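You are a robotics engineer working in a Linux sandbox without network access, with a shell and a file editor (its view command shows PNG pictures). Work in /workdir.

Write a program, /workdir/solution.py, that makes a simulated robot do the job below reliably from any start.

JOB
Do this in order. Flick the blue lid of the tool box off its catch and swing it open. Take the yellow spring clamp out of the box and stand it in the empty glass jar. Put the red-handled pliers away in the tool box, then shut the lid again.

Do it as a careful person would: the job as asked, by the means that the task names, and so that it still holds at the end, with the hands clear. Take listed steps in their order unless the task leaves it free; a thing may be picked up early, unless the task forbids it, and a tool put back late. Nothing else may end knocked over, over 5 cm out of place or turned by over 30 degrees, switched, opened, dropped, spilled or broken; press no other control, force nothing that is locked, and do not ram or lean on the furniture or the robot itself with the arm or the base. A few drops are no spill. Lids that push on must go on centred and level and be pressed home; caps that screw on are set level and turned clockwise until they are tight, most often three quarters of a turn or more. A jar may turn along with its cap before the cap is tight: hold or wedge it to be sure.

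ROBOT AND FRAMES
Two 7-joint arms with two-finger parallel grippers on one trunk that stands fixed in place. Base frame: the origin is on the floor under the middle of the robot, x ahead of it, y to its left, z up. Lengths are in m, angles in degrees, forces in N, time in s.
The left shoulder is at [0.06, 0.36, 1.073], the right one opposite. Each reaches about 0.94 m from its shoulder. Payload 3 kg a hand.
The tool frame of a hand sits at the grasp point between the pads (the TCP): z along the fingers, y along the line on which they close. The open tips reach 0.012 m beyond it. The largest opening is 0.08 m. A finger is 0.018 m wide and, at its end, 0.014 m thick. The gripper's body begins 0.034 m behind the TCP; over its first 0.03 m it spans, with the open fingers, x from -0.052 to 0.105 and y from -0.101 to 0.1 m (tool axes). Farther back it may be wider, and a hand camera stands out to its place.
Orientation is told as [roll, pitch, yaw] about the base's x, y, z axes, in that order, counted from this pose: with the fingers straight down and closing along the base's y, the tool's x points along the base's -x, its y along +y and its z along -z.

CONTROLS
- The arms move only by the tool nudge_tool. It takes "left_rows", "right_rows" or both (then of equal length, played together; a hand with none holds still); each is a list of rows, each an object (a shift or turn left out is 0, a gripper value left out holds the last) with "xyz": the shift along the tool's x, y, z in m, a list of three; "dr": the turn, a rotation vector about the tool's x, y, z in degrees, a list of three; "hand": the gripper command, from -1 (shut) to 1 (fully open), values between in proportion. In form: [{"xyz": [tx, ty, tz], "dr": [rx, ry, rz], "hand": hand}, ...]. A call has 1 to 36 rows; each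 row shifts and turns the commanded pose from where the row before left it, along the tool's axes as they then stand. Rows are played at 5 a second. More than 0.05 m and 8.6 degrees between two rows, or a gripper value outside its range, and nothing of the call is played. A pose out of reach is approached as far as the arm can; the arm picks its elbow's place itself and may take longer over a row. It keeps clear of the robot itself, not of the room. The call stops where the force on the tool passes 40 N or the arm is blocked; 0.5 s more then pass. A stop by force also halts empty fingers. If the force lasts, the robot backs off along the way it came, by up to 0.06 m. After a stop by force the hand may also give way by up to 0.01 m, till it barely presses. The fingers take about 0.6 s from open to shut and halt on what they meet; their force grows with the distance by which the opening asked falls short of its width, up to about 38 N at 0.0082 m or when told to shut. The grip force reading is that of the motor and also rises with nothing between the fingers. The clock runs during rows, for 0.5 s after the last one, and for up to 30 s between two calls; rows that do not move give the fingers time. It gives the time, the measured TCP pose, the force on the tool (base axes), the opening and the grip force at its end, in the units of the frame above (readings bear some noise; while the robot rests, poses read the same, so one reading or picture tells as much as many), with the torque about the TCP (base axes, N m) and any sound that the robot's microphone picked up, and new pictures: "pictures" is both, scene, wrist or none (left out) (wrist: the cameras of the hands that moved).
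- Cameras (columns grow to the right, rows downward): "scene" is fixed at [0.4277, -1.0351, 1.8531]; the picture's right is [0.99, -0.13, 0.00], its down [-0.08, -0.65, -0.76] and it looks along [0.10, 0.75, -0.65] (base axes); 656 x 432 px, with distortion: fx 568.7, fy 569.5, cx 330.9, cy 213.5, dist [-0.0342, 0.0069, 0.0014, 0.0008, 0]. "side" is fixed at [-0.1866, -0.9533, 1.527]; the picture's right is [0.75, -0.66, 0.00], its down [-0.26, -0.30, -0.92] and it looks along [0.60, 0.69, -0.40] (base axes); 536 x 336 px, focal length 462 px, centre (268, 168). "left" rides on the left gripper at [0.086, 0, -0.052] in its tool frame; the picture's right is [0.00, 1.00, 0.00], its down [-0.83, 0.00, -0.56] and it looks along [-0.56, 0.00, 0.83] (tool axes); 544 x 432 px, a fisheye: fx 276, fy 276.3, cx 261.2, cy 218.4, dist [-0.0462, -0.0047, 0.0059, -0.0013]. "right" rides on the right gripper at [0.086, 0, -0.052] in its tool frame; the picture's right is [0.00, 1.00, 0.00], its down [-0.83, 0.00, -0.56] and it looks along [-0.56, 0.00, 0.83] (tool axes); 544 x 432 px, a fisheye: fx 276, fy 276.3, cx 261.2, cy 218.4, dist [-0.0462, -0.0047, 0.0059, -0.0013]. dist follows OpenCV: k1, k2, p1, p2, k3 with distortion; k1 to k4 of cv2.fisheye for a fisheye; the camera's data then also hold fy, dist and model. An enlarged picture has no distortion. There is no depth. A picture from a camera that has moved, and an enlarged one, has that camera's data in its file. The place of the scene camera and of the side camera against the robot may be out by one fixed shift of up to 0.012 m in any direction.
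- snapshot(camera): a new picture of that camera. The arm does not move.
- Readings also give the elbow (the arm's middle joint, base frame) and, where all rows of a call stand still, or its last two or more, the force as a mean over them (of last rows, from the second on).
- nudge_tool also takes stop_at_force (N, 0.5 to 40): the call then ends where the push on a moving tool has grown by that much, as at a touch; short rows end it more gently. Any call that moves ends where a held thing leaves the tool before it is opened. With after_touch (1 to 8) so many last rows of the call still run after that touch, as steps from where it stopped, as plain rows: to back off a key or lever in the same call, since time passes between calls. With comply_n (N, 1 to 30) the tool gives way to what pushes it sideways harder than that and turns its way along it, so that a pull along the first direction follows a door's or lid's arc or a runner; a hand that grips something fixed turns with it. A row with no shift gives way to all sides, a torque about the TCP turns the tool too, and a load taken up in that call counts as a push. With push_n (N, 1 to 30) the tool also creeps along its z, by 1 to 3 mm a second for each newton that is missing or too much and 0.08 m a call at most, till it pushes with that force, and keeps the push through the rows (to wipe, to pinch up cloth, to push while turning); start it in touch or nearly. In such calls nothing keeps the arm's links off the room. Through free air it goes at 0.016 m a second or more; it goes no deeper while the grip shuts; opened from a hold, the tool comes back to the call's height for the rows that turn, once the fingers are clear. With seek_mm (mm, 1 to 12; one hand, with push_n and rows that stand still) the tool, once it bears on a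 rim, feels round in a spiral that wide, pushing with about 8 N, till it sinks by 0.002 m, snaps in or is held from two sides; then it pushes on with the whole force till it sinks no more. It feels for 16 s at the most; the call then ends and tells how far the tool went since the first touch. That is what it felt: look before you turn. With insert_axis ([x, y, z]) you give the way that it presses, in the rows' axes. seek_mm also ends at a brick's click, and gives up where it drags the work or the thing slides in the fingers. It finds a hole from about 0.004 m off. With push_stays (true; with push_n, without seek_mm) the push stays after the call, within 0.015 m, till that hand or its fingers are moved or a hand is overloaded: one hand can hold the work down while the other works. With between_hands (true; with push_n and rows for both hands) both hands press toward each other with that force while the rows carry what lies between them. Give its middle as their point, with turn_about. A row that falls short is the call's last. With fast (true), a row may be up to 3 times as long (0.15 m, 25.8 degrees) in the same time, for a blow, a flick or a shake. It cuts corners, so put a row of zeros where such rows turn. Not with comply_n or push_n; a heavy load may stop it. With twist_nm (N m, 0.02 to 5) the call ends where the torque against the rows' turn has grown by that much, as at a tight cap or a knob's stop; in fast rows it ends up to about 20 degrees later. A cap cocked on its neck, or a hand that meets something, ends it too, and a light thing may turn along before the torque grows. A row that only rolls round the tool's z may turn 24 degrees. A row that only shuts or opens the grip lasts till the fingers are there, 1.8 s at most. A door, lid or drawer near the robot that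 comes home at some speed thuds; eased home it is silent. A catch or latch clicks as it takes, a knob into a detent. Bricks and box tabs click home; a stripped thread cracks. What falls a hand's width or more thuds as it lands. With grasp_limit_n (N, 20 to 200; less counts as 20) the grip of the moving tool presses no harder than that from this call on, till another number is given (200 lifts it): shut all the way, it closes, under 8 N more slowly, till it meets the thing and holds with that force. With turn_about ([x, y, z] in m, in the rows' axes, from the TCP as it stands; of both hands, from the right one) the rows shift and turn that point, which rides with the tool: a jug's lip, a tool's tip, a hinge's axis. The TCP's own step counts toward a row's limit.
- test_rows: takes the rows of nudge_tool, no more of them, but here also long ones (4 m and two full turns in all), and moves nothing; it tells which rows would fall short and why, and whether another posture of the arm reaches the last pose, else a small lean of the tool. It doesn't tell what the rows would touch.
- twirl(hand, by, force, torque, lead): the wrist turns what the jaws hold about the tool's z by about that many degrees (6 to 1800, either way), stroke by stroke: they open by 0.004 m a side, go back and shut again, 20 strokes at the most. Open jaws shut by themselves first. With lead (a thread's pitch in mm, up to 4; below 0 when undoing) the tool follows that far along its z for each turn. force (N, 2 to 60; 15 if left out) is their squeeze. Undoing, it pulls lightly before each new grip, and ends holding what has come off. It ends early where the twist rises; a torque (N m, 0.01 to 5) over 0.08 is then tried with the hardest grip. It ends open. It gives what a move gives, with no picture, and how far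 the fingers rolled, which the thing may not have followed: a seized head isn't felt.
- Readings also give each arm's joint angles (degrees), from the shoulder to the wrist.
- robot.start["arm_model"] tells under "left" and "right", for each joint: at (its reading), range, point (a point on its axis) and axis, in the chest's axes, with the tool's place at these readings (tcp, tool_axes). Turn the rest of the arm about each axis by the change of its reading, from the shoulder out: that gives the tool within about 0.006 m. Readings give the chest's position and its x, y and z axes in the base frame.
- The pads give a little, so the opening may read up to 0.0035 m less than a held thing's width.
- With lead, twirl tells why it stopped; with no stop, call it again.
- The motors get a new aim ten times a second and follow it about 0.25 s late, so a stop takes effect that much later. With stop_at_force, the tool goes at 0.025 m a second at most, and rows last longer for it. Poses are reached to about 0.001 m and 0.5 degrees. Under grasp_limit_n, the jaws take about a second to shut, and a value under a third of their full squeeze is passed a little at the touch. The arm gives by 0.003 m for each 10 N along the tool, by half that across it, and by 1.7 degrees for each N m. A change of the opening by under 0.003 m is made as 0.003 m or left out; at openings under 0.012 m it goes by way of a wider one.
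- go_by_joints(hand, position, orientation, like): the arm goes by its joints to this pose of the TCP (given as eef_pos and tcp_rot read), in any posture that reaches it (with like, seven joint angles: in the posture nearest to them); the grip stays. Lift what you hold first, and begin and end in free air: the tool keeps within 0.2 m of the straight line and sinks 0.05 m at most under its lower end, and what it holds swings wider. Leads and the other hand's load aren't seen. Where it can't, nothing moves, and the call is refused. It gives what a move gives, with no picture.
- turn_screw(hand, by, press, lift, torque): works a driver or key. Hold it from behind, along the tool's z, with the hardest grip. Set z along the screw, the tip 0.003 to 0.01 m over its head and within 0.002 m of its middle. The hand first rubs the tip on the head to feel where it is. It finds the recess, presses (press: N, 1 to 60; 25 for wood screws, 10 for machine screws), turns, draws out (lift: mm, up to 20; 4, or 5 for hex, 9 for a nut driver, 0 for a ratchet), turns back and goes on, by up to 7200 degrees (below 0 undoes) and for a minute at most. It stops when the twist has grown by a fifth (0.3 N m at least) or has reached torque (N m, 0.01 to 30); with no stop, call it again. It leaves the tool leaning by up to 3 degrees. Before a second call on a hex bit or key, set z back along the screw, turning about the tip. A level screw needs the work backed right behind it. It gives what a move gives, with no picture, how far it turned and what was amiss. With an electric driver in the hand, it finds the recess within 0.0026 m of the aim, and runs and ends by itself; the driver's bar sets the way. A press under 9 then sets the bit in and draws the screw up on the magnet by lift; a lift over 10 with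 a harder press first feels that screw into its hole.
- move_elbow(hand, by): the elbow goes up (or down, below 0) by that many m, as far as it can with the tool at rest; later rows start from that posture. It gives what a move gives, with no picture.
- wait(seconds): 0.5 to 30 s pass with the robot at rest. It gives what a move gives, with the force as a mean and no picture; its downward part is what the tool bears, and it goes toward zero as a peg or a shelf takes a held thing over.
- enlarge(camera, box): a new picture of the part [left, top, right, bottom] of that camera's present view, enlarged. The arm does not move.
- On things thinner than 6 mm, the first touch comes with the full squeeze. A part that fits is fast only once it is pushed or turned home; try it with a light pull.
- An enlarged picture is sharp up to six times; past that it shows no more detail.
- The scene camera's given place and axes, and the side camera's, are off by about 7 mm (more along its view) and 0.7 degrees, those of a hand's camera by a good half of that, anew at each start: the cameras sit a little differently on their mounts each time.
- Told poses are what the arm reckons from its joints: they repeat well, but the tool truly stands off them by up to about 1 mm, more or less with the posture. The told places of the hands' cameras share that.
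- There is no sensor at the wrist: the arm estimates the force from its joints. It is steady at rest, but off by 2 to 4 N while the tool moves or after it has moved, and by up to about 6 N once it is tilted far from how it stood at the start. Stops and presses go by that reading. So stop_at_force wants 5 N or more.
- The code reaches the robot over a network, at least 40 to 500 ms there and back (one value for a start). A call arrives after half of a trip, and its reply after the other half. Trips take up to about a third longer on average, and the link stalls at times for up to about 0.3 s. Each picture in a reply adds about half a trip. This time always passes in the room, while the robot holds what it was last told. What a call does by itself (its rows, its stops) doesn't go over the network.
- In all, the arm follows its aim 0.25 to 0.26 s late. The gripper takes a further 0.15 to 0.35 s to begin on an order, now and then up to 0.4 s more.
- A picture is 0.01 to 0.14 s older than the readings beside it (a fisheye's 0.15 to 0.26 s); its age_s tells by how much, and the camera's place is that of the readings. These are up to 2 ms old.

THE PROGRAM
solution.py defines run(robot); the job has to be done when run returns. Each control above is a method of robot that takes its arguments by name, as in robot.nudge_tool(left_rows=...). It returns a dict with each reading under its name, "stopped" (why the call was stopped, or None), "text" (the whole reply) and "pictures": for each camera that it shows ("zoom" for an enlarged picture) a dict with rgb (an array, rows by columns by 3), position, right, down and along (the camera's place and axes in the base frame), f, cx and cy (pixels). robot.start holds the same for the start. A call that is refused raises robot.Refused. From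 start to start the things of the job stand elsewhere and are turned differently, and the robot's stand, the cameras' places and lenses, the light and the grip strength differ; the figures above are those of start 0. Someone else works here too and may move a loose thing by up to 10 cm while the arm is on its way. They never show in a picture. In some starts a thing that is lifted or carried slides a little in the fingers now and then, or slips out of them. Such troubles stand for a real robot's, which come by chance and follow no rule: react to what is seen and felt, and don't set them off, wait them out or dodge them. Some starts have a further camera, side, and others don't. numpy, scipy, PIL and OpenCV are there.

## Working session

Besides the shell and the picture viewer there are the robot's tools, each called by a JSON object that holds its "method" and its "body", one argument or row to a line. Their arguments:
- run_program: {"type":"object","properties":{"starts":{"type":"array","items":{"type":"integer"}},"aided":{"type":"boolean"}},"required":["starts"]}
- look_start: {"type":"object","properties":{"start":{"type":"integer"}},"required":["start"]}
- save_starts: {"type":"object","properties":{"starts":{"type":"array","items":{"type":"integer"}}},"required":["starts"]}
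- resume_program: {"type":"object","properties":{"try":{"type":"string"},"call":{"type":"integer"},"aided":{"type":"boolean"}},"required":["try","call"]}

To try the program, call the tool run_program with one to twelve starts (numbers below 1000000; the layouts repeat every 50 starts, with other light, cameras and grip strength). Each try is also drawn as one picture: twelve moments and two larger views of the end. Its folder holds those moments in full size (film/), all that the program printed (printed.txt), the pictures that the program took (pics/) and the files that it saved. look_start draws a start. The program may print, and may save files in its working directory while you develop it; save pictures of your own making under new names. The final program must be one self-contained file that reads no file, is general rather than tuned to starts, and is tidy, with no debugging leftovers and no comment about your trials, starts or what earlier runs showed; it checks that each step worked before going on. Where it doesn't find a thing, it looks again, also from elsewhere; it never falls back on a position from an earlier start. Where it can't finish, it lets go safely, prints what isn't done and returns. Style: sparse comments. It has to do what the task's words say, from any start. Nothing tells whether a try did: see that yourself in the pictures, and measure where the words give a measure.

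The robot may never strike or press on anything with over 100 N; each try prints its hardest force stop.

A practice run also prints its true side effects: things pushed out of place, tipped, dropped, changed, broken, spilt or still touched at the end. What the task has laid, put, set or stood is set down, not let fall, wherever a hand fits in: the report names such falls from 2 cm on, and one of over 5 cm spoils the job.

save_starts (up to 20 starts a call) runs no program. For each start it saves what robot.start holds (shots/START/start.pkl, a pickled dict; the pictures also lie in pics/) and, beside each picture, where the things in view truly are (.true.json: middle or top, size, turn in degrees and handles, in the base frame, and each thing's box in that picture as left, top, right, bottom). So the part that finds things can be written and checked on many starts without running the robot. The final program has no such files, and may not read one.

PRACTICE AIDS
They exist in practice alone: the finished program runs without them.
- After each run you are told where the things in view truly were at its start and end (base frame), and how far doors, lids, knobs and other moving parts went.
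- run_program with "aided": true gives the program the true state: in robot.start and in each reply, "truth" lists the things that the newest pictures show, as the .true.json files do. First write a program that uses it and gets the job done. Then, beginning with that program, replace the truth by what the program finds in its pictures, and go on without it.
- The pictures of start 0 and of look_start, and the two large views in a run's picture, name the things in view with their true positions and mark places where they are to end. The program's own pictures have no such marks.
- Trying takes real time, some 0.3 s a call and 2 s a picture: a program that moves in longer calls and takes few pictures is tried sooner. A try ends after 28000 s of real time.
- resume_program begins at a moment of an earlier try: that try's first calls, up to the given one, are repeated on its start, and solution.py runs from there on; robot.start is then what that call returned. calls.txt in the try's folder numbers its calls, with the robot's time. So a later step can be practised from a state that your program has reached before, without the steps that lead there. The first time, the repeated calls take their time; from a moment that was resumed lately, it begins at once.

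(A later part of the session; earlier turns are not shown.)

```bash
cd /workdir; sed -n 520,1080p solution.py
```

```text
    def score(trials):
        origin, axes = seats(trials)
        origin, axes = pose[0] + origin @ pose[1].T, np.swapaxes(pose[1] @ axes, 1, 2)
        match = mark_score(view, mask, origin[:, None] + coloured @ axes, origin[:, None] + plain @ axes)
        return match - 0.01 * ((trials / [12, 20, 0.008, 0.003]) ** 2).sum(1)

    best, match = best_fit(score, lattice(span(100, 4), span(9, 3), span(0.028, 0.004), span(0.004, 0.004)),
                           [4, 3, 0.004, 0.004])
    origin, axes = (part[0] for part in seats(best[None]))
    return (origin - tool.thickness / 4 * axes[:, 2], axes), match


def fit_held(view, tool, pose, guesses):
    """The tool's seat in the hand, closely, from its outline; and how well the picture agrees."""
    pivot = np.array([tool.pivot, 0, 0])
    half = np.concatenate(tool.coloured_edges + tool.grey_edges) - pivot
    grey = np.tile(np.arange(len(half)) >= sum(map(len, tool.coloured_edges)), 2)

    def refined(guess, pitch):
        def seat(x):
            return x[:3], guess[1] @ rot("YZX", x[3:6])

        def pixels_of(x):
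            origin, axes = seat(x)
            return view.project(pose[0] + (origin + both_sides(half @ rot("z", x[6]) + pivot) @ axes.T) @ pose[1].T)

        x, agree = fit_edges(view, np.where(grey[:, None], GREY, tool.tint), pixels_of, [*guess[0], pitch, 0, 0, 0],
                             [0.006, 0.002, 0.006, 6, 3, 4, 1.5], (12, 8, 6, 4, 3, 2, 2), 0.15, grey)
        return seat(x), agree

    return max(itertools.starmap(refined, itertools.product(guesses, span(10, 5))), key=lambda fit: fit[1])


def standing_match(view, jar):
    """How well the picture shows the clamp standing jaws down in the jar."""
    mask = colour_mask(view, yellow, np.linalg.norm([*jar, JAR_RIM] - view.position))
    coloured, plain = ((points - CLAMP_TIP) @ STANDING.T for points in CLAMP.marks(-2.0))

    def score(trials):
        turn = np.swapaxes(Rotation.from_euler("ZY", trials[:, :2], degrees=True).as_matrix(), 1, 2)
        neck = np.array([*jar, JAR_RIM])
        drop = np.outer(trials[:, 2] - JAR_RIM, UP)[:, None]
        return mark_score(view, mask, neck + (coloured + drop) @ turn, neck + (plain + drop) @ turn)

    return best_fit(score, lattice(span(90, 10), span(16, 4), 0.84 + span(0.016, 0.004)), [10, 4, 0.004], 2)[1]


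# ---------------------------------------------------------------- arms

class Arm:
    """Kinematics of one arm, for many postures at a time, and balls that cover it."""

    def __init__(self, start, hand):
        model = start["arm_model"][hand]
        chest, origin = np.array(start["chest axes"], float).T, np.array(start["chest position"], float)
        self.zero = np.array(model["at"], float)
        self.low, self.high = np.array(model["range"], float).T
        self.points = np.array(model["point"]) @ chest.T + origin
        self.axes = unit(np.array(model["axis"]) @ chest.T)
        self.tcp = chest @ model["tcp"] + origin
        self.tool = chest @ np.array(model["tool_axes"]).T
        self.cross = np.cross(np.eye(3), self.axes[:, None])
        self.cover(mirrored=hand == "left")

    def cover(self, mirrored):
        shoulder, elbow, wrist = self.points[[1, 3, 5]]
        upper = self.axes[2] * np.sign(self.axes[2] @ (elbow - shoulder))
        fore = self.axes[4] * np.sign(self.axes[4] @ (wrist - elbow))
        finger = self.tool[:, 2]
        hub = self.tcp + finger * ((wrist - self.tcp) @ finger)
        bulge = unit(np.cross(hub - wrist, finger)) * (-1 if mirrored else 1)
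        balls = [(3, shoulder + 0.25 * upper, 0.068)]
        balls += [(4, elbow + d * self.axes[3], 0.064) for d in (-0.055, 0, 0.055)]
        balls += [(5, wrist - d * fore + b * bulge, r) for d, b, r in (
            (0.29, 0, 0.064), (0.22, 0.005, 0.06), (0.165, 0.058, 0.052), (0.11, 0.088, 0.037),
            (0.06, 0.09, 0.038), (0, 0.08, 0.054), (0, 0.03, 0.055))]
        balls += [(6, wrist, 0.055)] + [(6, hub + d * finger, 0.052) for d in (-0.045, 0.01, 0.065)]
        self.link = np.array([b[0] for b in balls])
        self.centres = np.array([b[1] for b in balls])
        self.radii = np.array([b[2] for b in balls])

    def links(self, q):
        angle = np.radians(np.atleast_2d(q) - self.zero)[..., None, None]
        own = np.eye(3) + np.sin(angle) * self.cross + (1 - np.cos(angle)) * (self.cross @ self.cross)
        shift = self.points - np.einsum("nkij,kj->nki", own, self.points)
        turns, shifts = [np.tile(np.eye(3), (len(own), 1, 1))], [np.zeros((len(own), 3))]
        for k in range(7):
            shifts.append(shifts[-1] + np.einsum("nij,nj->ni", turns[-1], shift[:, k]))
            turns.append(turns[-1] @ own[:, k])
        return np.stack(turns, 1), np.stack(shifts, 1)

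    def forward(self, q):
        """TCP places, tool axes and Jacobians (turns weighted as 0.25 m a radian)."""
        turns, shifts = self.links(q)
        tcp = turns[:, 7] @ self.tcp + shifts[:, 7]
        points = np.einsum("nkij,kj->nki", turns[:, :7], self.points) + shifts[:, :7]
        axes = np.einsum("nkij,kj->nki", turns[:, :7], self.axes)
        jacobian = np.concatenate([np.cross(axes, tcp[:, None] - points), 0.25 * axes], -1)
        return tcp, turns[:, 7] @ self.tool, jacobian.transpose(0, 2, 1)

    def balls(self, q):
        turns, shifts = self.links(q)
        return (turns[:, self.link] @ self.centres[..., None])[..., 0] + shifts[:, self.link]

    def solve(self, position, axes, q, rounds):
        """Postures near q that reach the poses, and which of them got there."""
        q = np.atleast_2d(q).astype(float)
        for left in range(rounds, -1, -1):
            tcp, tool, jacobian = self.forward(q)
            turn = Rotation.from_matrix(axes @ tool.transpose(0, 2, 1)).as_rotvec()
            error = np.concatenate([position - tcp, 0.25 * turn], -1)
            size = np.linalg.norm(error, axis=1)
            if not left or size.max() < 1e-4:
                return q, size < 5e-4
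            square = jacobian @ jacobian.transpose(0, 2, 1) + 1e-4 * np.eye(6)
            step = np.degrees(np.einsum("nik,ni->nk", jacobian, np.linalg.solve(square, error[..., None])[..., 0]))
            step *= np.minimum(1, 20 / np.maximum(np.abs(step).max(1, keepdims=True), 1e-9))
            q = np.clip(q + step, self.low, self.high)

    def track(self, positions, axes, q):
        """Follows rows of poses (one row for each posture); gives the postures and which rows were kept to."""
        postures, kept = [], np.ones(len(q), bool)
        for k in range(positions.shape[1]):
            moved, there = self.solve(positions[:, k], axes[:, k], q, 5)
            kept &= there & (np.abs(moved - q).max(1) < 35)
            q = moved
            postures.append(q)
        return np.stack(postures, 1), kept

    def strain(self, q):
        """Grows near the joints' limits and near singular postures."""
        margin = np.minimum(q - self.low, self.high - q)
        weakest = np.linalg.svd(self.forward(q)[2], compute_uv=False)[:, -1]
        return (np.clip(1 - margin / 18, 0, 1) ** 2).sum(1) * 4 + np.clip(1 - weakest / 0.06, 0, 1) ** 2 * 4


class Hand:
    """One arm of the robot with its gripper and camera."""

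    BODY = np.array([[0, y, z, 0.031] for y in span(0.072, 0.036) for z in (-0.064, -0.1)]
                    + [[-0.034, y, -0.075, 0.02] for y in span(0.035, 0.035)]
                    + [[0.093, 0, -0.062, 0.018], [0.058, 0, -0.08, 0.012]])

    def __init__(self, robot, readings, side):
        self.robot, self.readings, self.side = robot, readings, side
        self.arm = Arm(readings, side)
        self.aim = self.pose()
        self.held = self.seat = None
        self.parked = False
        self.stops = []
        self.shut_lid_angle = 0.0
        self.mount, _ = find_mount(readings["pictures"][side], self.opening())

    def read(self, name):
        return np.array(self.readings[f"{self.side}_{name}"], float)

    def pose(self):
        return self.read("eef_pos"), rot("xyz", self.read("tcp_rot")) @ FINGERS_DOWN

    def joints(self):
        return self.read("joint angles")

    def opening(self):
        return float(self.read("opening"))

    def grips_something(self):
        return self.opening() > 0.012 and self.read("finger_force") > 3

    def viewing_angle(self):
        """How steeply the camera looks onto the flat side of the held thing."""
        origin, axes = self.seat
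        return np.degrees(np.arcsin(abs(unit(CAMERA_PLACE - origin) @ axes[:, 2])))

    def sees_edge_on(self):
        return self.viewing_angle() < 16

    def holds_by_the_tips(self):
        """Whether the held thing is seen to sit at the very end of the fingers; a steep view doesn't show it."""
        origin, axes = self.seat
        down = axes[:, 2] * np.sign(axes[2, 2])
        bite = np.abs(down) @ [0.009, -self.opening() / 2, 0.012] - origin @ down + self.held.thickness / 2
        return bite < 0.012 and self.viewing_angle() < 45

    def heard(self, sound):
        return sound in self.readings["text"]

    def fingers(self, opening):
        """Balls that cover the fingers and what they hold."""
        balls = [[0, side * (opening / 2 + y), z, radius] for side in (-1, 1)
                 for y, z, radius in ((0.007, 0.002, 0.01), (0.017, -0.022, 0.012))]
        if self.held:
            balls += [[*(self.seat[0] + self.seat[1] @ ball[:3]), ball[3]] for ball in self.held.balls]
        return np.array(balls)

    def look(self):
        view = View(self.robot.snapshot(camera=self.side)["pictures"][self.side], self.mount)
        view.mask_gripper(self.pose(), self.opening())
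        return view

    def order(self, control, **arguments):
        """Calls a control of the robot; gives why it stopped short, or None."""
        try:
            reply = control(**arguments)
        except self.robot.Refused as refusal:
            self.aim = self.pose()
            raise Trouble(str(refusal)) from None
        self.readings.update(reply)
        if reply["stopped"]:
            self.aim = self.pose()
        return reply["stopped"]

    def play(self, rows, **options):
        return self.order(self.robot.nudge_tool, **{f"{self.side}_rows": rows}, **options)

    def follow(self, poses, step=0.03, turn=7.0, **options):
        """Moves through the poses; gives why the arm stopped short, or None."""
        while poses:
            way = fill_in([self.aim, *poses], step, turn)
            part = way[:36]
            rows = [{"xyz": (before.T @ (end - start)).tolist(), "dr": turn_between(before, after).tolist()}
                    for (start, before), (end, after) in itertools.pairwise([self.aim, *part])]
            self.aim = part[-1]
            stopped = self.play(rows, **options)
            # A springy thing that gives in the fingers can be reported as lost.
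            if stopped and not ("left the tool" in stopped and self.grips_something()):
                return stopped
            poses = way[np.argmin([apart(pose, self.aim) for pose in part]) + 1 if stopped else 36:]
        return None

    def check(self, stopped):
        if self.held and not self.grips_something():
            lost, self.held = self.held, None
            raise Trouble(f"the {lost.name} slipped out of the fingers")
        if stopped:
            self.stops.append(self.joints())
            raise Trouble(f"the {self.side} arm {stopped}")

    def stops_along(self, q):
        """For rows of postures: how many of the postures in which the arm has met something they come near."""
        return sum((np.abs(q - stop).max(-1) < 15).any(-1) for stop in self.stops)

    def move(self, *poses, step=0.03, turn=7.0):
        """Moves through free air and makes sure of the last pose."""
        for _ in range(3):
            self.check(self.follow(poses, step, turn))
            if apart(self.pose(), poses[-1]) < 0.0035:
                return
            self.aim, poses = self.pose(), poses[-1:]
        if apart(self.pose(), poses[-1]) > 0.01:
            raise Trouble(f"the {self.side} arm fell short of its aim")

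    def feel(self, pose, force, by=()):
        """Goes toward the pose, slowly at the end, till it meets something; gives the distance that is left."""
        way = [self.aim, *fill_in([self.aim, *by, pose], 0.005, 7.0)]
        self.follow(way[1:-3] + fill_in(way[-4:], 0.0025, 7.0), stop_at_force=force)
        return np.linalg.norm(self.pose()[0] - pose[0])

    @contextmanager
    def leaving_by(self, *poses):
        """Makes sure that the hand comes out of a tight place, whatever happens in it."""
        try:
            yield
        except Trouble:
            self.follow(poses, step=0.015)
            raise
        self.move(*poses, step=0.015)

    def grip(self, *openings):
        rows = [{"hand": opening / 0.04 - 1} for opening in openings]
        if self.play(rows + rows[-1:]):
            self.play(rows[-1:] * 2)
        return self.opening()

    def set_opening(self, opening):
        if abs(self.opening() - opening) > 0.002:
            self.grip(opening)

    def release(self, opening):
        self.held = None
        self.grip(*np.linspace(self.opening(), min(opening, FULL_OPENING), 5)[1:])

    def go_by_joints(self, q, pose=None):
        self.aim = pose or tuple(part[0] for part in self.arm.forward(q)[:2])
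        angles = Rotation.from_matrix(self.aim[1] @ FINGERS_DOWN).as_euler("xyz", degrees=True)
        self.check(self.order(self.robot.go_by_joints, hand=self.side, position=self.aim[0].tolist(),
                              orientation=angles.tolist(), like=q.tolist()))


# ---------------------------------------------------------------- keeping clear
# Blocks are x from, x to, y from, y to, z from, z to. The furniture is told from the box's place.

ROBOT = [[-0.2, 0.17, -0.5, 0.5, 0, 0.74], [-0.2, -0.07, -0.06, 0.06, 0, 2],
         [-0.01, 0.13, 0.29, 0.43, 0, 1.12], [-0.01, 0.13, -0.43, -0.29, 0, 1.12]]
COUNTER = [[-0.2, 0.45, -1.3, 0.8, 0.6, TABLE_Z]]
FURNITURE = [[0.45, 1, -2, 2, 0, 2], [-2, 1, 0.8, 1, 0, 2], [0.285, 0.45, -0.7, 0.8, 1.26, 1.45],
             [-2, -0.69, 0.5, 0.8, 0, 2], [-0.7, -0.075, 0.555, 0.8, 1.03, 1.6], [-0.44, -0.36, 0.52, 0.56, 1.2, 1.4],
             [0.155, 0.42, -0.085, 0.265, 0.82, 1.06], [0.1, 0.42, -0.63, -0.135, 0.82, 0.905],
             [0.08, 0.12, 0.43, 0.72, 0.82, 0.88], [0.2, 0.35, 0.38, 0.78, 0.82, 0.96],
             [0, 0.4, -1.2, -0.85, 0.82, 1.25]]
BOX_WALLS = [[-0.102, -0.094, -0.197, 0.197, TABLE_Z, BOX_RIM], [0.094, 0.11, -0.197, 0.197, TABLE_Z, BOX_RIM],
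             [-0.102, 0.11, 0.189, 0.197, TABLE_Z, BOX_RIM], [-0.102, 0.11, -0.197, -0.189, TABLE_Z, BOX_RIM]]
LID = [[-0.22, 0, -0.198, 0.198, 0, 0.06], [-0.125, -0.085, -0.08, 0.08, 0.06, 0.09]]
JAR = [[-0.042, 0.042, -0.042, 0.042, TABLE_Z, JAR_RIM]]
JAR_UNSEEN = [[-0.19, 0.1, -0.72, -0.22, TABLE_Z, JAR_RIM]]
CLAMP_IN_JAR = [[-0.04, 0.04, -0.04, 0.04, JAR_RIM, 1.0]]


@dataclass
class Way:
    """A row of tool poses that would do a step; cost says how little it is liked."""
    poses: list
    cost: float = 0.0
    note: object = None


class Planner:
    """Picks hands, postures and routes that keep the arms clear of the room and of each other."""

    def __init__(self, hands):
        self.hands = hands
        self.things = {}
        self.random = np.random.default_rng(0)
        self.put("robot", ROBOT, (np.zeros(3), np.eye(3)))

    def put(self, name, blocks, pose):
        self.things[name] = (np.array(blocks, float).reshape(-1, 3, 2), pose)

    def distances(self, points, names):
        nearest = np.full(points.shape[:-1], 1.0, np.float32)
        for name in names:
            blocks, (origin, axes) = self.things[name]
            inside = ((points - origin) @ axes).astype(np.float32)
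            for block in blocks.astype(np.float32):
                beyond = np.maximum(np.maximum(block[:, 0] - inside, inside - block[:, 1]), 0)
                nearest = np.minimum(nearest, np.sqrt(np.einsum("...i,...i", beyond, beyond)))
        return nearest

    def from_other_arm(self, hand, points):
        other = next(h for h in self.hands if h is not hand)
        position, axes = other.pose()
        parts = np.vstack([other.BODY, other.fingers(other.opening())])
        centres = np.vstack([other.arm.balls(other.joints())[0], position + parts[:, :3] @ axes.T])
        radii = np.concatenate([other.arm.radii, parts[:, 3]]) + 0.02
        return (cdist(points.reshape(-1, 3), centres) - radii).min(1).reshape(points.shape[:-1])

    def clearance(self, hand, points, radii, skip):
        nearest = self.distances(points, set(self.things) - set(skip))
        if "other arm" not in skip:
            nearest = np.minimum(nearest, self.from_other_arm(hand, points))
        return (nearest - radii).min(-1)

    def arm_clearance(self, hand, q, skip=()):
        balls = hand.arm.balls(q.reshape(-1, 7))
        return self.clearance(hand, balls, hand.arm.radii + 0.004, skip).reshape(q.shape[:-1])

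    def tool_clearance(self, hand, positions, axes, opening, touch=(), skip=()):
        """The fingers and their load may touch some things; others are skipped altogether."""
        result = np.inf
        for parts, left_out in ((hand.BODY, skip), (hand.fingers(opening), (*touch, *skip))):
            points = positions[..., None, :] + parts[:, :3] @ np.swapaxes(axes, -1, -2)
            result = np.minimum(result, self.clearance(hand, points, parts[:, 3], left_out))
        return result

    def postures(self, hand, positions, axes, skip):
        """First postures from which the arm can keep to these rows of poses: each with its cost and its row."""
        arm, now, rows = hand.arm, hand.joints(), np.arange(len(positions))
        approaches = [fill_in([hand.aim, first], 0.05, 15) for first in zip(positions[:, 0], axes[:, 0])]
        direct, kept = arm.track(*stacked(approaches), np.tile(now, (len(rows), 1)))
        rows = np.concatenate([rows[kept], np.resize(rows, 900)])
        seeds = np.vstack([direct[kept, -1], self.random.uniform(arm.low + 15, arm.high - 15, (900, 7))])
        detour = (np.arange(len(rows)) >= kept.sum()) * (3.0 if hand.held else 1.5) + hand.parked
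        first, there = arm.solve(positions[rows, 0], axes[rows, 0], seeds, 30)
        if not there.any():
            return []
        rows, first, detour = rows[there], first[there], detour[there]
        q, kept = arm.track(positions[rows], axes[rows], first)
        cost = (detour + 0.012 * np.abs(first - now).max(1) + arm.strain(q.reshape(-1, 7)).reshape(len(q), -1).max(1)
                + 2 * crowding(self.arm_clearance(hand, q, skip).min(1)) + 8 * hand.stops_along(q))
        return [(cost[k], rows[k], first[k]) for k in np.flatnonzero(kept & np.isfinite(cost))]

    def rank(self, ways, hands, opening=None, touch=(), skip=(), margin=0.0):
        """The ways that can be done, best first, each with a hand and a first posture for it."""
        positions, axes = stacked([way.poses[:1] + fill_in(way.poses, 0.05, 15) for way in ways])
        options = []
        for hand in hands:
            room = self.tool_clearance(hand, positions, axes, hand.opening() if opening is None else opening,
                                       (*touch, "counter"), skip).min(1)
            cost = np.array([way.cost for way in ways]) + crowding(room - margin)
            order = np.argsort(cost)[:np.isfinite(cost).sum()]
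            for liked in filter(len, (order[:60], order[60::len(order) // 150 + 1])):
                found = self.postures(hand, positions[liked], axes[liked], skip)
                options += [(cost[liked[k]] + effort, ways[liked[k]], hand, first) for effort, k, first in found]
                if found:
                    break
        if not options:
            raise OutOfReach("no arm can get there without touching something")
        return [option[1:] for option in sorted(options, key=lambda option: option[0])]

    def best_hand(self, ways, skip=(), **options):
        return self.rank(ways, self.hands, skip=(*skip, "other arm"), **options)[0][1]

    def bring(self, hand, ways, **options):
        """Brings the hand to the start of the best way that it has a route to."""
        tried = []
        for way, _, posture in self.rank(ways, [hand], **options):
            if len(tried) < 8 and all(np.abs(posture - other).max() > 30 for other in tried):
                if self.travel(hand, way.poses[0], posture):
                    return way
                tried.append(posture)
        raise Trouble(f"no clear route for the {hand.side} arm")

    def route_clearance(self, hand, q):
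        positions, axes, _ = hand.arm.forward(q.reshape(-1, 7))
        tool = self.tool_clearance(hand, positions, axes, hand.opening()).reshape(q.shape[:-1])
        return np.minimum(tool, self.arm_clearance(hand, q)), positions.reshape(*q.shape[:-1], 3)

    def travel(self, hand, pose, goal):
        """Moves the hand to the pose, with its arm in about the goal posture; False if no route is clear."""
        now = hand.joints()
        ends, _ = self.route_clearance(hand, np.array([now, goal]))
        q, kept = hand.arm.track(*stacked([fill_in([hand.aim, pose], 0.02, 7)]), now[None])
        if kept[0] and np.abs(q[0, -1] - goal).max() < 15 and hand.stops_along(q[0]) <= hand.stops_along(now[None]):
            if self.route_clearance(hand, q[0])[0].min() > min(0.02, ends.min() - 0.004):
                hand.move(pose, step=0.025 if hand.held else 0.04)
                return True
        share = np.linspace(0, 1, 41)
        needed = np.minimum(0.03, np.minimum(ends[0] + 0.2 * share, ends[1] + 0.2 * (1 - share)) - 0.004)
        for vias, spread in ((1, 15), (1, 40), (2, 30), (2, 55), (3, 45), (3, 70)):
            nodes = np.tile(np.linspace(now, goal, vias + 2), (250, 1, 1))
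            nodes[1:, 1:-1] += self.random.normal(0, spread, (249, vias, 7)) * self.random.random((249, 1, 1))
            nodes[:, 1:-1] = np.clip(nodes[:, 1:-1], hand.arm.low + 5, hand.arm.high - 5)
            weights = np.clip(1 - np.abs(share[:, None] * (vias + 1) - np.arange(vias + 2)), 0, 1)
            routes = weights @ nodes
            room, positions = self.route_clearance(hand, routes)
            length = np.linalg.norm(np.diff(positions, axis=1), axis=2).sum(1)
            cost = (length + 0.003 * np.abs(np.diff(nodes, axis=1)).max(2).sum(1)
                    + 0.1 * crowding(room[:, 3:-3].min(1)) + hand.stops_along(routes))
            if hand.held:
                cost += 10 * self.distances(positions * [1, 1, 0] + TABLE_Z * UP, ("counter",)).max(1)
            cost = np.where((room > needed).all(1), cost, np.inf)
            if np.isfinite(cost.min()):
                stops = [start + (end - start) * part for start, end in itertools.pairwise(nodes[cost.argmin()])
                         for part in np.linspace(0, 1, int(np.abs(end - start).max() / 40) + 2)[1:]]
                for stop in stops[:-1]:
                    hand.go_by_joints(stop)
                hand.go_by_joints(goal, pose)
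                return True
        return False


def stacked(rows):
    """Rows of poses as arrays of one length."""
    longest = max(map(len, rows))
    rows = [row + row[-1:] * (longest - len(row)) for row in rows]
    return np.array([[pose[0] for pose in row] for row in rows]), np.array([[pose[1] for pose in row] for row in rows])


def crowding(clearance):
    return np.where(clearance > 0, 0.03 / (np.abs(clearance) + 0.004), np.inf)


# ---------------------------------------------------------------- the job

FACING = np.array([[0.0, 0.0, 1.0], [0.0, -1.0, 0.0], [1.0, 0.0, 0.0]])
FLIPPED = np.diag([1.0, -1.0, -1.0])
AJAR, HALF_OPEN = 2.2, 60.0
LID_ROOM = -0.014
AT_LID = {"touch": ("box",), "skip": ("lid",)}
# The hand's pitch with the lid shut and with it open, and how little each pair is liked.
PITCHES = {(shut, wide): abs(shut) / 10 + abs(wide - 47) / 25 for shut in (0, -15, -28) for wide in (16, 31, 47, 63)}
# Lifted by its handles, the clamp sags to about this angle.
CLAMP_SAG = 25.0
# Set down at such a slant, a tool swivels flat between the pads.
SLANTS = (0, -10, 10, -20, 20)
# Places along the counter to look down from; 0 is over the box.
STATIONS = (-0.38, -0.52, -0.26, 0.0, 0.38, 0.26, 0.5)


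def hand_pose(thing, seat):
    """The hand's pose that brings a thing, seated so in it, to the pose given."""
    axes = thing[1] @ seat[1].T
    return thing[0] - axes @ seat[0], axes


def tips_below(lean):
    return 0.012 * np.cos(np.radians(lean)) + 0.009 * abs(np.sin(np.radians(lean)))


def same_place(a, b):
    return np.linalg.norm(a[:2] - b[:2]) < 0.008 and abs(wrap(a[2] - b[2])) < 5


def spots_on(where, xs, ys):
    return place(where, lattice(np.arange(*xs, 0.004), np.arange(*ys, 0.004), [0]))[:, :2]


class Job:
    def __init__(self, robot):
        self.robot = robot
        readings = dict(robot.start)
        self.hands = [Hand(robot, readings, side) for side in HANDS]
        self.planner = Planner(self.hands)
        self.room = self.box = self.home = self.jar = None
        self.lid = 0.0
        self.clamp_taken = self.pliers_laid = False
        self.look_first = {CLAMP: 0.0, PLIERS: 0.38}
        self.pushes_made, self.widths_felt = [], {CLAMP: [], PLIERS: []}

    # -- moving about

    def holder(self):
        return next((hand for hand in self.hands if hand.held), None)

    def reach(self, ways, hand=None, **options):
        """Brings a hand to the start of the best of the ways, with the other arm out of the way."""
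        hand = hand or self.holder() or self.planner.best_hand(ways, **options)
        for other in self.hands:
            if other is not hand:
                self.park(other)
        hand.parked = False
        way = self.planner.bring(hand, ways, **options)
        if "opening" in options:
            hand.set_opening(options["opening"])
        return hand, way

    def park(self, hand):
        if hand.parked:
            return
        side = 1 if hand.side == "left" else -1
        ways = [Way([(spot, rot("z", yaw) @ FINGERS_DOWN)], -8 * np.linalg.norm(spot[:2] - self.box[:2]))
                for spot in lattice([0.34, 0.42, 0.5], side * np.array([0.2, 0.3, 0.4]), [1.2, 1.33])
                for yaw in (-45, 0, 45)]
        self.planner.bring(hand, ways)
        hand.parked = True

    # -- looking

    def note_room(self, where):
        self.room = np.array(where)
        for name, blocks in (("counter", COUNTER), ("furniture", FURNITURE)):
            self.planner.put(name, blocks, pose_at(where, np.zeros(3), np.eye(3)))

    def note_box(self, where, lid):
        self.box, self.lid = np.array(where), lid
        self.planner.put("box", BOX_WALLS, pose_at(where, np.zeros(3), np.eye(3)))
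        self.planner.put("lid", LID, pose_at(where, HINGE, rot("y", lid)))

    def note_jar(self, spot, blocks=JAR):
        self.jar = spot
        self.planner.put("jar", blocks, pose_at([*spot, self.room[2]], np.zeros(3), np.eye(3)))

    def counter_spots(self):
        spots = spots_on(self.room, (-0.19, 0.14), (-0.76, 0.76))
        return spots[(np.abs(local(self.box, at_height(spots, 0))[:, :2]) > [0.108, 0.2]).any(1)]

    def see_box(self, hand, *looks):
        """Takes the box's place from a new picture; each look is a set of edges with a lid angle."""
        view = hand.look()
        for reach, (edges, lid) in itertools.product((0.028, 0.11), looks):
            where, angle, agree = fit_box(view, self.box, lid, edges, reach)
            if agree > 0.42:
```

```bash
cd /workdir; sed -n 1080,1644p solution.py
```

```text
            if agree > 0.42:
                self.note_box(where, angle)
                return view
        raise Trouble("the tool box does not look as it should")

    def see_jar(self, view):
        spots = self.counter_spots()
        spots = spots[self.planner.distances(at_height(spots, 0.85), ("box", "furniture")) > 0.03]
        if self.jar is not None:
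            spots = spots[np.linalg.norm(spots - self.jar, axis=1) < 0.16]
        spot, match = find_jar(view, spots, 0.004)
        return spot if match > 0.03 else None

    def see_tool(self, view, tool, floor, yaw=None):
        spots = spots_on(self.box, (-0.095, 0.095), (-0.19, 0.19)) if floor == BOX_FLOOR else self.counter_spots()
        steep = unit(view.position - at_height(spots, floor))[:, 2] > 0.3
        where, match = find_lying(view, tool, floor, spots[steep], yaw)
        if match < 0.5 or local(self.room, [*where[:2], 0])[0] < COUNTER[0][0]:
            return None, 0.0
        return where, match

    def see_held(self, hand):
        view = hand.look()
        if hand.held is PLIERS and hand.sees_edge_on():
            return view
        seat, match = find_held(view, hand.held, hand.pose(), hand.seat)
        if match > 0.35:
            seat, match = fit_held(view, hand.held, hand.pose(), (seat, hand.seat))
        if match < 0.35:
            name = hand.held.name
            hand.move(shifted(hand.aim, 0.03 * UP))
            self.lay_on_counter(hand)
            raise Trouble(f"the {name} sat askew in the fingers")
        hand.seat = seat
        return view

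    def look_into_box(self, hand=None):
        ways = [Way([pose_at(self.box, [-0.005, 0, z], rot("y", -lean) @ FINGERS_DOWN)], lean / 20 + 10 * abs(z - 1.06))
                for z in (1.04, 1.06, 1.09) for lean in (0, 15)]
        hand, _ = self.reach(ways, hand)
        return self.see_box(hand, (FROM_ABOVE, WIDE_OPEN))

    def look_at_counter(self, y):
        """A picture of this station along the counter, or None if no hand gets there."""
        ways = []
        for x, yaw, lean in itertools.product((-0.12, -0.06), span(90, 45), (0, 20, 40)):
            pointing = pose_at(self.room, [x, y, TABLE_Z], rot("z", yaw) @ rot("y", -lean) @ FINGERS_DOWN)
            ways.append(Way([backed(pointing, 0.3)], abs(yaw) / 60 + lean / 30))
        try:
            return self.reach(ways)[0].look()
        except OutOfReach:
            return None

    def locate_jar(self):
        self.jar = None
        self.planner.put("jar", JAR_UNSEEN, pose_at(self.room, np.zeros(3), np.eye(3)))
        for view in filter(None, map(self.look_at_counter, filter(None, STATIONS))):
            spot = self.see_jar(view)
            if spot is not None:
                return self.note_jar(spot)
        raise Trouble("the jar cannot be found")

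    def locate(self, tool, hand=None):
        """Where the tool lies, and on which floor; a doubtful sighting has to wait for a better one."""
        first = self.look_first[tool] if abs(self.look_first[tool]) > 0.2 else 0.0
        where, match, floor = None, 0.0, None
        for y in sorted(STATIONS, key=lambda station: abs(station - first)):
            view = self.look_at_counter(y) if y else self.look_into_box(hand)
            floors = () if view is None else (TABLE_Z,) if y else (BOX_FLOOR, TABLE_Z)
            sightings = [(*self.see_tool(view, tool, z), z) for z in floors]
            where, match, floor = max([(where, match, floor), *sightings], key=lambda sighting: sighting[1])
            if match > 0.68:
                break
        if where is None:
            raise Trouble(f"the {tool.name} cannot be found")
        self.look_first[tool] = local(self.room, [*where[:2], 0])[1]
        return where, floor

    def views_around(self):
        """Sets of pictures: from both hands, then with the hands turned aside, and last from the scene camera."""
        for turn in (0, 35, -70, 35):
            for hand in self.hands if turn else ():
                hand.move((hand.aim[0], rot("z", turn) @ hand.aim[1]))
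            yield [hand.look() for hand in self.hands]
        yield [View(self.robot.snapshot(camera="scene")["pictures"]["scene"])]

    def survey(self):
        where = next((where for where, match in map(find_shut_box, self.views_around()) if match > 0.3), None)
        if where is None:
            raise Trouble("the tool box is not in sight")
        self.note_room(where)
        self.note_box(where, 0.0)
        spot = self.see_jar(self.hands[0].look())
        if spot is None:
            self.locate_jar()
        else:
            self.note_jar(spot)

    # -- the lid

    def facing(self, x, z, pitch=0.0):
        return pose_at(self.box, [x, 0, z], rot("y", pitch) @ FACING)

    def front_pose(self):
        return self.facing(-0.19, 0.965)

    def flick_poses(self):
        return [self.facing(-0.135, 0.885), self.facing(-0.114, 0.885), self.facing(-0.112, 0.975)]

    def tab_pose(self, angle, pitches, off=0.0, where=None):
        """The pose that pinches the tab by its ends with the lid at this angle, or stands so far off it."""
        axes = rot("y", pitches[0] + (pitches[1] - pitches[0]) * angle / WIDE_OPEN) @ FACING
        point = on_lid(TAB - [off, 0, 0], angle) - axes @ [-0.0055, 0, 0.008]
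        return pose_at(self.box if where is None else where, point, axes)

    def over_lid_pose(self, pitches):
        return shifted(self.tab_pose(WIDE_OPEN, pitches, 0.025), rot("z", self.box[2]) @ [-0.055, 0, 0])

    def swing_poses(self, start, end, pitches, low_place, high_place):
        """The tab's arc; the box is slid from one place to the other while the lid is low."""
        slide = high_place - low_place
        return [self.tab_pose(angle, pitches, where=low_place + slide * np.clip((angle - 3) / 9, 0, 1))
                for angle in np.linspace(start, end, 36)]

    def roomy_place(self):
        """Where the box has to stand for its lid to open without meeting what is behind it."""
        pull = min(0.0, LID_ROOM - local(self.room, [*self.box[:2], 0])[0])
        return np.append(place(self.box, [pull, 0, 0])[:2], self.box[2])

    def home_place(self):
        return self.box + np.append(np.clip(self.home[:2] - self.box[:2], -0.03, 0.03), 0)

    def opening_poses(self, pitches):
        return self.swing_poses(AJAR, WIDE_OPEN - 1, pitches, self.box, self.roomy_place())

    def closing_poses(self, pitches):
        return self.swing_poses(self.lid, 3, pitches, self.home_place(), self.box)

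    def see_front(self, hand):
        self.see_box(hand, (FROM_FRONT, 1.0), (FROM_ABOVE, WIDE_OPEN))

    def latched(self, hand):
        return self.lid < hand.shut_lid_angle + AJAR / 2

    def face_box(self, to_open=False):
        """Looks at the catch from in front; if to open it, from a posture that will do for flick and swing."""
        for _ in range(3):
            before, flick = self.box, [self.front_pose(), *self.flick_poses()]
            if to_open:
                ways = [Way(flick + self.opening_poses(pitches), cost) for pitches, cost in PITCHES.items()]
                ways.append(Way(flick, 8.0))
            else:
                ways = [Way(flick[:1])] + [Way([self.facing(-0.165, 0.955, pitch)], 1.0) for pitch in (0, -15, -28)]
            hand, _ = self.reach(ways, opening=0.0, **AT_LID)
            self.see_front(hand)
            if np.linalg.norm(self.box[:2] - before[:2]) < 0.03:
                break
        return hand

    def flick(self, hand, stroke):
        before, under, above = self.flick_poses()
        hand.move(before, step=0.02)
        hand.move(under, step=0.005)
        with hand.leaving_by(self.facing(-0.146, 0.93), self.front_pose()):
            rise = under[1].T @ (above[0] - under[0])
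            count = round(np.linalg.norm(rise) / stroke)
            hand.aim = above
            hand.play([{"xyz": (rise / count).tolist()}] * count, fast=True)
            hand.follow([self.facing(-0.1145, 0.958), self.facing(-0.116, 0.93)], step=0.005, stop_at_force=15)
        self.see_front(hand)

    @contextmanager
    def pinching_tab(self, hand, angle, pitches):
        hand.move(self.tab_pose(angle, pitches, 0.025))
        try:
            hand.feel(self.tab_pose(angle, pitches), 10)
            if not 0.066 < hand.grip(0.0) < 0.074:
                raise Trouble("the fingers missed the lid's tab")
            yield
        finally:
            hand.grip(FULL_OPENING)
            hand.follow([shifted(hand.aim, 0.025 * unit(hand.aim[0] - place(self.box, HINGE)))], step=0.01)

    def raise_lid(self):
        ways = [Way([self.tab_pose(AJAR, pitches, 0.045), *self.opening_poses(pitches), self.over_lid_pose(pitches)],
                    cost, pitches) for pitches, cost in PITCHES.items()]
        hand, way = self.reach(ways, opening=FULL_OPENING, **AT_LID)
        self.see_box(hand, (FROM_FRONT, AJAR))
        with self.pinching_tab(hand, AJAR, way.note):
            hand.check(hand.follow(self.opening_poses(way.note), step=0.02))
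            self.note_box(self.roomy_place(), WIDE_OPEN)
        hand.move(self.over_lid_pose(way.note))
        self.see_box(hand, (OVER_OPEN_LID, WIDE_OPEN))

    def open_lid(self):
        self.note_box(self.box, 0.0)
        hand = self.face_box(to_open=True)
        if self.home is None:
            self.home = self.box
            self.lid = hand.shut_lid_angle = np.clip(self.lid, -0.6, 0.6)
            if np.linalg.norm(self.box[:2] - self.room[:2]) < 0.03:
                self.note_room(self.box)
        for stroke in (0.045, 0.09, 0.09):
            if self.latched(hand):
                self.flick(hand, stroke)
        if self.latched(hand):
            raise Trouble("the lid stays on its catch")
        if self.lid < HALF_OPEN:
            self.raise_lid()

    def lower_lid(self):
        ways = [Way([self.over_lid_pose(pitches), *self.closing_poses(pitches)], cost, pitches)
                for pitches, cost in PITCHES.items()]
        hand, way = self.reach(ways, opening=FULL_OPENING, **AT_LID)
        self.see_box(hand, (OVER_OPEN_LID, WIDE_OPEN))
        with self.pinching_tab(hand, self.lid, way.note):
            hand.check(hand.follow(self.closing_poses(way.note), step=0.02))
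            self.note_box(self.home_place(), AJAR)
            for angle in (1.5, 0.5, -0.5, -1.3, -2.1):
                if hand.heard("click") or hand.follow([self.tab_pose(angle, way.note)], step=0.002):
                    break
            hand.follow([self.tab_pose(0.5, way.note)], step=0.002)

    def press_lid(self):
        ways = [Way([self.facing(-0.07, z, pitch) for z in (1.06, 0.99)], (90 - pitch) / 30)
                for pitch in (45, 60, 75, 90)]
        hand, way = self.reach(ways, opening=0.0, touch=("lid",))
        with hand.leaving_by(way.poses[0]):
            hand.follow(way.poses[1:], step=0.003, stop_at_force=35)

    def shut_lid(self):
        try:
            if self.lid > HALF_OPEN:
                self.lower_lid()
            else:
                self.press_lid()
        finally:
            self.note_box(self.box, AJAR)
            hand = self.face_box()
        if not self.latched(hand):
            raise Trouble("the lid has not latched")

    # -- taking and leaving things

    def grasp_ways(self, tool, where, floor):
        sides, skews = ((0,), (0,)) if tool is CLAMP else ((0, 180), (0, -10, 10))
        slants = [*itertools.product(skews, span(20, 5)), *itertools.product((0,), (-44, -36, -28, 28, 36, 44))]
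        ways = []
        for side, (skew, lean), more in itertools.product(sides, slants, (0, 15)):
            flat = rot("z", where[2] + skew)
            axes, raised = (flat @ rot("y", angle) @ rot("z", side) @ FLIPPED
                            for angle in (lean, lean + np.copysign(more, lean)))
            grasp = np.array([*where[:2], floor + max(tips_below(lean), tool.thickness / 2 + 0.004) + 0.0005]), axes
            hanging = rot("z", where[2]) @ rot("y", CLAMP_SAG if tool is CLAMP else 0)
            seat = axes.T @ UP * (floor + tool.thickness / 2 - grasp[0][2]), axes.T @ hanging
            # The clamp's handles flare: the fingers come down where it is narrower and slide back.
            landing = shifted(grasp, flat[:, 0] * (0.007 if tool is CLAMP else 0.0))
            low_camera = max(0.035 - (axes @ CAMERA_PLACE)[2], 0.0)
            cost = (abs(lean) + 2 * abs(skew) + more / 3) / 6 + (side != sides[-1]) + 200 * low_camera
            ways.append(Way([backed((grasp[0], raised), 0.14), shifted(grasp, 0.05 * UP), landing, grasp], cost, seat))
        return ways

    def free_spots(self, tool):
        """Places on the counter with room round them, each with how little it is liked."""
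        for x, y in itertools.product((-0.11, -0.05), (-0.6, -0.46, -0.32, 0.35, 0.42)):
            spot = place(self.room, [x, y, TABLE_Z])
            room = self.planner.distances(spot, ("jar",))
            if room > 0.085:
                yield spot[:2], 20 * (tool is CLAMP and y > 0) + 4 * (y < 0) + 4 * (room < 0.12) + (x < -0.1)

    def push_ways(self, tool, where, floor):
        """Ways to slide a tool toward free room with the shut fingers."""
        middle = place(where, [0.03 if tool is CLAMP else 0, 0, 0])[:2]
        spots = [self.box[:2]] if floor == BOX_FLOOR else [spot for spot, _ in self.free_spots(tool)]
        straight = min(at_height(spots - middle, 0), key=np.linalg.norm)
        along = rot("z", self.room[2])[:, 1]
        routes = [(straight, 0), ((straight @ along) * along, 1), (straight / 3, 4)]
        ways = []
        for push, (shift, detour) in itertools.product(tool.pushes, routes):
            x, y, heading, cost = push
            askew = 0 if heading is None else abs(wrap(np.degrees(np.arctan2(shift[1], shift[0])) - where[2] - heading))
            if askew > 65 or np.linalg.norm(shift) < 0.008:
                continue
            shift = unit(shift) * min(np.linalg.norm(shift) + 0.01, 0.11)
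            cost += detour + askew / 30 + 2 * self.pushes_made.count(push)
            for yaw, lean in itertools.product(range(0, 360, 18), span(48, 12)):
                axes = rot("z", self.room[2] + yaw) @ rot("y", lean) @ FINGERS_DOWN
                start = place(where, [x, y, floor + tips_below(lean) + 0.002]), axes
                end = shifted(start, shift)
                ways.append(Way([backed(start, 0.16), backed(start, 0.12), shifted(start, 0.035 * UP), start, end,
                                 shifted(end, 0.035 * UP), backed(end, 0.14)], cost + abs(lean) / 10, push))
        if not ways:
            raise Trouble(f"there is no better place to push the {tool.name} to")
        return ways

    def hover(self, tool, where, floor, ways_to, hand, opening):
        """Comes down over the tool in two stages, following it if it has been moved."""
        for _ in range(5):
            chosen, way = self.reach(ways_to(where), hand, opening=opening)
            planned, (where, _) = where, self.see_tool(chosen.look(), tool, floor)
            if where is None:
                raise Trouble(f"the {tool.name} went out of sight")
            if same_place(planned, where):
                chosen.move(carried(way.poses[1], planned, where))
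                close, match = self.see_tool(chosen.look(), tool, floor, where[2])
                if close is not None and same_place(where, close):
                    way.poses = [carried(pose, planned, close if match > 0.7 else where) for pose in way.poses]
                    return chosen, way
                chosen.move(way.poses[0])
        raise Trouble(f"the {tool.name} would not stay put")

    def closes_well(self, hand, tool):
        """Shuts the fingers on the tool. A wide grip means that it lies askew, unless a new grasp feels the same."""
        width, earlier = hand.grip(*tool.closing), self.widths_felt[tool]
        least, good, most = tool.widths
        settled = len(earlier) >= 3 or any(abs(width - other) < 0.0003 for other in earlier)
        earlier.append(width)
        return least < width < (most if settled else good) and hand.grips_something()

    def needs_new_grip(self, hand):
        return hand.holds_by_the_tips() and len(self.widths_felt[hand.held]) <= 3

    def take(self, tool, where, floor, hand):
        hand, way = self.hover(tool, where, floor, lambda seen: self.grasp_ways(tool, seen, floor), hand, FULL_OPENING)
        top, low, landing, grasp = way.poses
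        with hand.leaving_by(low, top):
            hand.move(shifted(landing, 0.028 * UP), step=0.015)
            if hand.feel(landing, 12) > 0.005:
                raise Trouble(f"the fingers landed on the {tool.name}")
            if tool is CLAMP:
                hand.follow([grasp], step=0.003)
            if not self.closes_well(hand, tool):
                hand.release(FULL_OPENING)
                raise Trouble(f"the fingers closed badly on the {tool.name}")
            hand.held, hand.seat = tool, way.note
        self.see_held(hand)
        if self.needs_new_grip(hand):
            self.lay_down(hand, Way([top, low, grasp]))
            raise Trouble(f"the {tool.name} slid toward the fingertips")
        return hand

    def push_aside(self, tool, where, floor):
        hand, way = self.hover(tool, where, floor, lambda seen: self.push_ways(tool, seen, floor), None, 0.0)
        self.pushes_made.append(way.note)
        above, start, end, *out = way.poses[2:]
        hand.move(above, step=0.015)
        on_top = hand.feel(start, 6) > 0.004
        force = {"push_n": 6, "insert_axis": (-UP @ start[1]).tolist()} if on_top else {"stop_at_force": 15}
        hand.follow([shifted(hand.aim, end[0] - start[0])], step=0.005, **force)
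        hand.aim = hand.pose()
        hand.move(*(shifted(pose, (hand.aim[0] - end[0]) * [1, 1, 0]) for pose in out), step=0.015)

    def pick_up(self, tool, hand=None):
        """Finds the tool and takes it, first making room round it if need be; None for pliers that are put away."""
        for _ in range(4):
            where, floor = self.locate(tool, hand)
            put_away = tool is PLIERS and floor == BOX_FLOOR
            if put_away and self.pliers_laid:
                return None
            try:
                return self.take(tool, where, floor, hand)
            except OutOfReach:
                if put_away:
                    return None
                self.push_aside(tool, where, floor)
        raise Trouble(f"no hand fits round the {tool.name}")

    def lay_down(self, hand, way):
        top, *by, down = way.poses
        with hand.leaving_by(*by, top):
            left = hand.feel(shifted(down, -0.003 * UP), 9, by)
            hand.check(None)
            if left > 0.02:
                raise Trouble(f"the {hand.held.name} met something on the way down")
            hand.release(hand.opening() + 0.016)

    def lay_on_counter(self, hand):
        ways = []
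        for (spot, cost), yaw, slant in itertools.product(self.free_spots(hand.held), range(0, 360, 30), SLANTS):
            lying = np.append(spot, TABLE_Z + hand.held.thickness / 2), rot("z", self.room[2] + yaw) @ rot("y", slant)
            down = hand_pose(lying, hand.seat)
            ways.append(Way([shifted(down, 0.14 * UP), down], cost + abs(slant) / 3))
        way = self.reach(ways, hand)[1]
        self.look_first[hand.held] = local(self.room, way.poses[1][0])[1]
        self.lay_down(hand, way)

    # -- the clamp

    def over_jar(self, seat, heading, tip_z):
        axes = rot("z", heading) @ STANDING
        return hand_pose((np.array([*self.jar, tip_z]) - axes @ CLAMP_TIP, axes), seat)

    def jar_ways(self, seat):
        ways = []
        for heading, side in itertools.product(self.room[2] + span(120, 15), (-1, 1)):
            watch = pose_at([*self.jar, heading], [0.0, 0.125 * side, 1.1], rot("y", -25) @ FINGERS_DOWN)
            down = [self.over_jar(seat, heading, z) for z in (JAR_RIM + 0.02, JAR_FLOOR + 0.008)]
            ways.append(Way([watch, *down, shifted(down[1], rot("z", heading) @ [-0.05, 0, 0])], 0, heading))
        return ways

    def clamp_stands(self):
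        ways = [Way([pose_at([*self.jar, heading], [-0.07, 0, 1.03], rot("y", -55) @ FINGERS_DOWN)])
                for heading in self.room[2] + span(60, 15)]
        return standing_match(self.reach(ways)[0].look(), self.jar) > 0.2

    def take_clamp(self):
        hand = self.planner.best_hand(self.jar_ways((np.zeros(3), rot("y", -CLAMP_SAG) @ FLIPPED)), skip=("jar",))
        self.pick_up(CLAMP, hand)
        self.clamp_taken = True
        hand.check(hand.follow([shifted(hand.aim, (1.08 - hand.aim[0][2]) * UP)], step=0.02))
        hand.aim = hand.pose()
        return hand

    def dip(self, hand, heading):
        """Lowers the pads into the mouth; False if the clamp or the jar is not where it should be."""
        def at(height):
            return self.over_jar(hand.seat, heading, JAR_RIM + height)

        hand.move(at(0.025), step=0.02, turn=5)
        if jar_has_moved(self.see_held(hand), self.jar):
            return False
        hand.move(at(0.01))
        left = hand.feel(at(-0.008), 8)
        hand.check(None)
        return left < 0.004 and not jar_has_moved(self.see_held(hand), self.jar) and apart(hand.aim, at(-0.008)) < 0.012

    def aim_at_jar(self, hand):
        """Brings the clamp's pads into the jar's mouth; gives the hand's heading."""
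        for _ in range(6):
            heading = self.reach(self.jar_ways(hand.seat), hand, skip=("jar",))[1].note
            before, spot = self.jar, self.see_jar(self.see_held(hand))
            if spot is None:
                self.locate_jar()
                continue
            self.note_jar(spot)
            if np.linalg.norm(spot - before) < 0.02:
                if self.dip(hand, heading):
                    return heading
                hand.move(shifted(hand.aim, 0.05 * UP))
        raise Trouble("the clamp cannot be lined up with the jar")

    def stand_clamp(self, hand, heading):
        above, mouth, through, deep = (self.over_jar(hand.seat, heading, z)
                                       for z in (JAR_RIM + 0.02, JAR_RIM - 0.012, 0.86, JAR_FLOOR + 0.011))
        left = hand.feel(through, 8, by=[mouth])
        hand.check(None)
        if left > 0.008:
            hand.move(above, step=0.01)
            raise Trouble("the clamp does not go into the jar")
        # Its handles are wider than the mouth: squeezed, and then taken higher, they let it down till it bears.
        hand.grip(0.0)
        hand.feel(deep, 8)
        hand.release(FULL_OPENING)
        with hand.leaving_by(shifted(deep, rot("z", heading) @ [-0.055, 0, 0.014])):
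            for _ in range(3):
                hand.follow([shifted(deep, 0.018 * UP)], step=0.006)
                hand.grip(0.0)
                left = hand.feel(shifted(deep, -0.001 * UP), 7)
                hand.release(FULL_OPENING)
                if left > 0.0025:
                    break
        self.note_jar(self.jar, JAR + CLAMP_IN_JAR)
        with hand.leaving_by(shifted(hand.aim, 0.12 * UP)):
            if standing_match(hand.look(), self.jar) < 0.2:
                raise Trouble("the clamp does not stand in the jar")

    def move_clamp(self):
        if self.jar is None:
            self.locate_jar()
        hand = self.holder()
        if hand is None and self.clamp_taken and self.clamp_stands():
            return self.note_jar(self.jar, JAR + CLAMP_IN_JAR)
        hand = hand or self.take_clamp()
        self.stand_clamp(hand, self.aim_at_jar(hand))

    # -- the pliers

    def stowing_ways(self, seat):
        """The hand fits the box only when turned well across it."""
        ways = []
        turns = [turn + half for turn in (-50, -42, -34, 34, 42, 50) for half in (0, 180)]
        for turn, x, slant in itertools.product(turns, span(0.028, 0.004), SLANTS):
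            lying = pose_at(self.box, [x, 0, BOX_FLOOR + PLIERS.thickness / 2], rot("z", turn) @ rot("y", slant))
            down = hand_pose(lying, seat)
            ways.append(Way([shifted(down, 0.19 * UP), down], abs(slant) / 3))
        return ways

    def stowing_hand(self):
        """The hand that has to take the pliers, if only one reaches into the box."""
        options = self.planner.rank(self.stowing_ways((np.zeros(3), FLIPPED)), self.hands, skip=("other arm",))
        able = {hand for _, hand, _ in options}
        return able.pop() if len(able) == 1 else None

    def aim_at_box(self, hand):
        """Brings the pliers over their place in the box; None if they have to be taken another way first."""
        if hand.sees_edge_on():
            return None
        self.look_into_box(hand)
        for _ in range(3):
            try:
                way = self.reach(self.stowing_ways(hand.seat), hand, margin=0.005)[1]
            except OutOfReach:
                break
            before = hand.seat
            self.see_held(hand)
            if hand.sees_edge_on() or self.needs_new_grip(hand):
                break
            if apart(before, hand.seat) < 0.016:
                return way
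        return None

    def stow_pliers(self):
        for _ in range(3):
            hand = self.holder() or self.pick_up(PLIERS, self.stowing_hand())
            if hand is None:
                return
            way = self.aim_at_box(hand)
            if way is None:
                self.lay_on_counter(hand)
                continue
            self.lay_down(hand, way)
            self.pliers_laid = True
            if self.see_tool(hand.look(), PLIERS, BOX_FLOOR)[0] is not None:
                return
        raise Trouble("the pliers cannot be brought into the box")

    # -- ending

    def let_go(self):
        hand = self.holder()
        with suppress(Trouble):
            if hand:
                self.lay_on_counter(hand)
        with suppress(Trouble):
            if hand and hand.held:
                hand.feel(shifted(hand.aim, (TABLE_Z + 0.012 - hand.aim[0][2]) * UP), 8)
                hand.release(FULL_OPENING)
                hand.follow([backed(hand.aim, 0.12)], step=0.015, stop_at_force=15)

    def stand_clear(self):
        for hand in self.hands if self.box is not None else ():
            with suppress(Trouble):
                self.park(hand)


def attempt(name, step):
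    for _ in range(10):
        try:
            step()
            return True
        except Trouble as trouble:
            print(f"Trying to {name}: {trouble}.")
    return False


def run(robot):
    job = Job(robot)
    steps = [("find the tool box and the jar", job.survey), ("open the lid", job.open_lid),
             ("stand the clamp in the jar", job.move_clamp), ("put the pliers in the box", job.stow_pliers),
             ("shut the lid", job.shut_lid)]
    while steps and attempt(*steps[0]):
        steps.pop(0)
    job.let_go()
    job.stand_clear()
    print("Not done: " + ", ".join(name for name, _ in steps) + "." if steps else "Done.")
```

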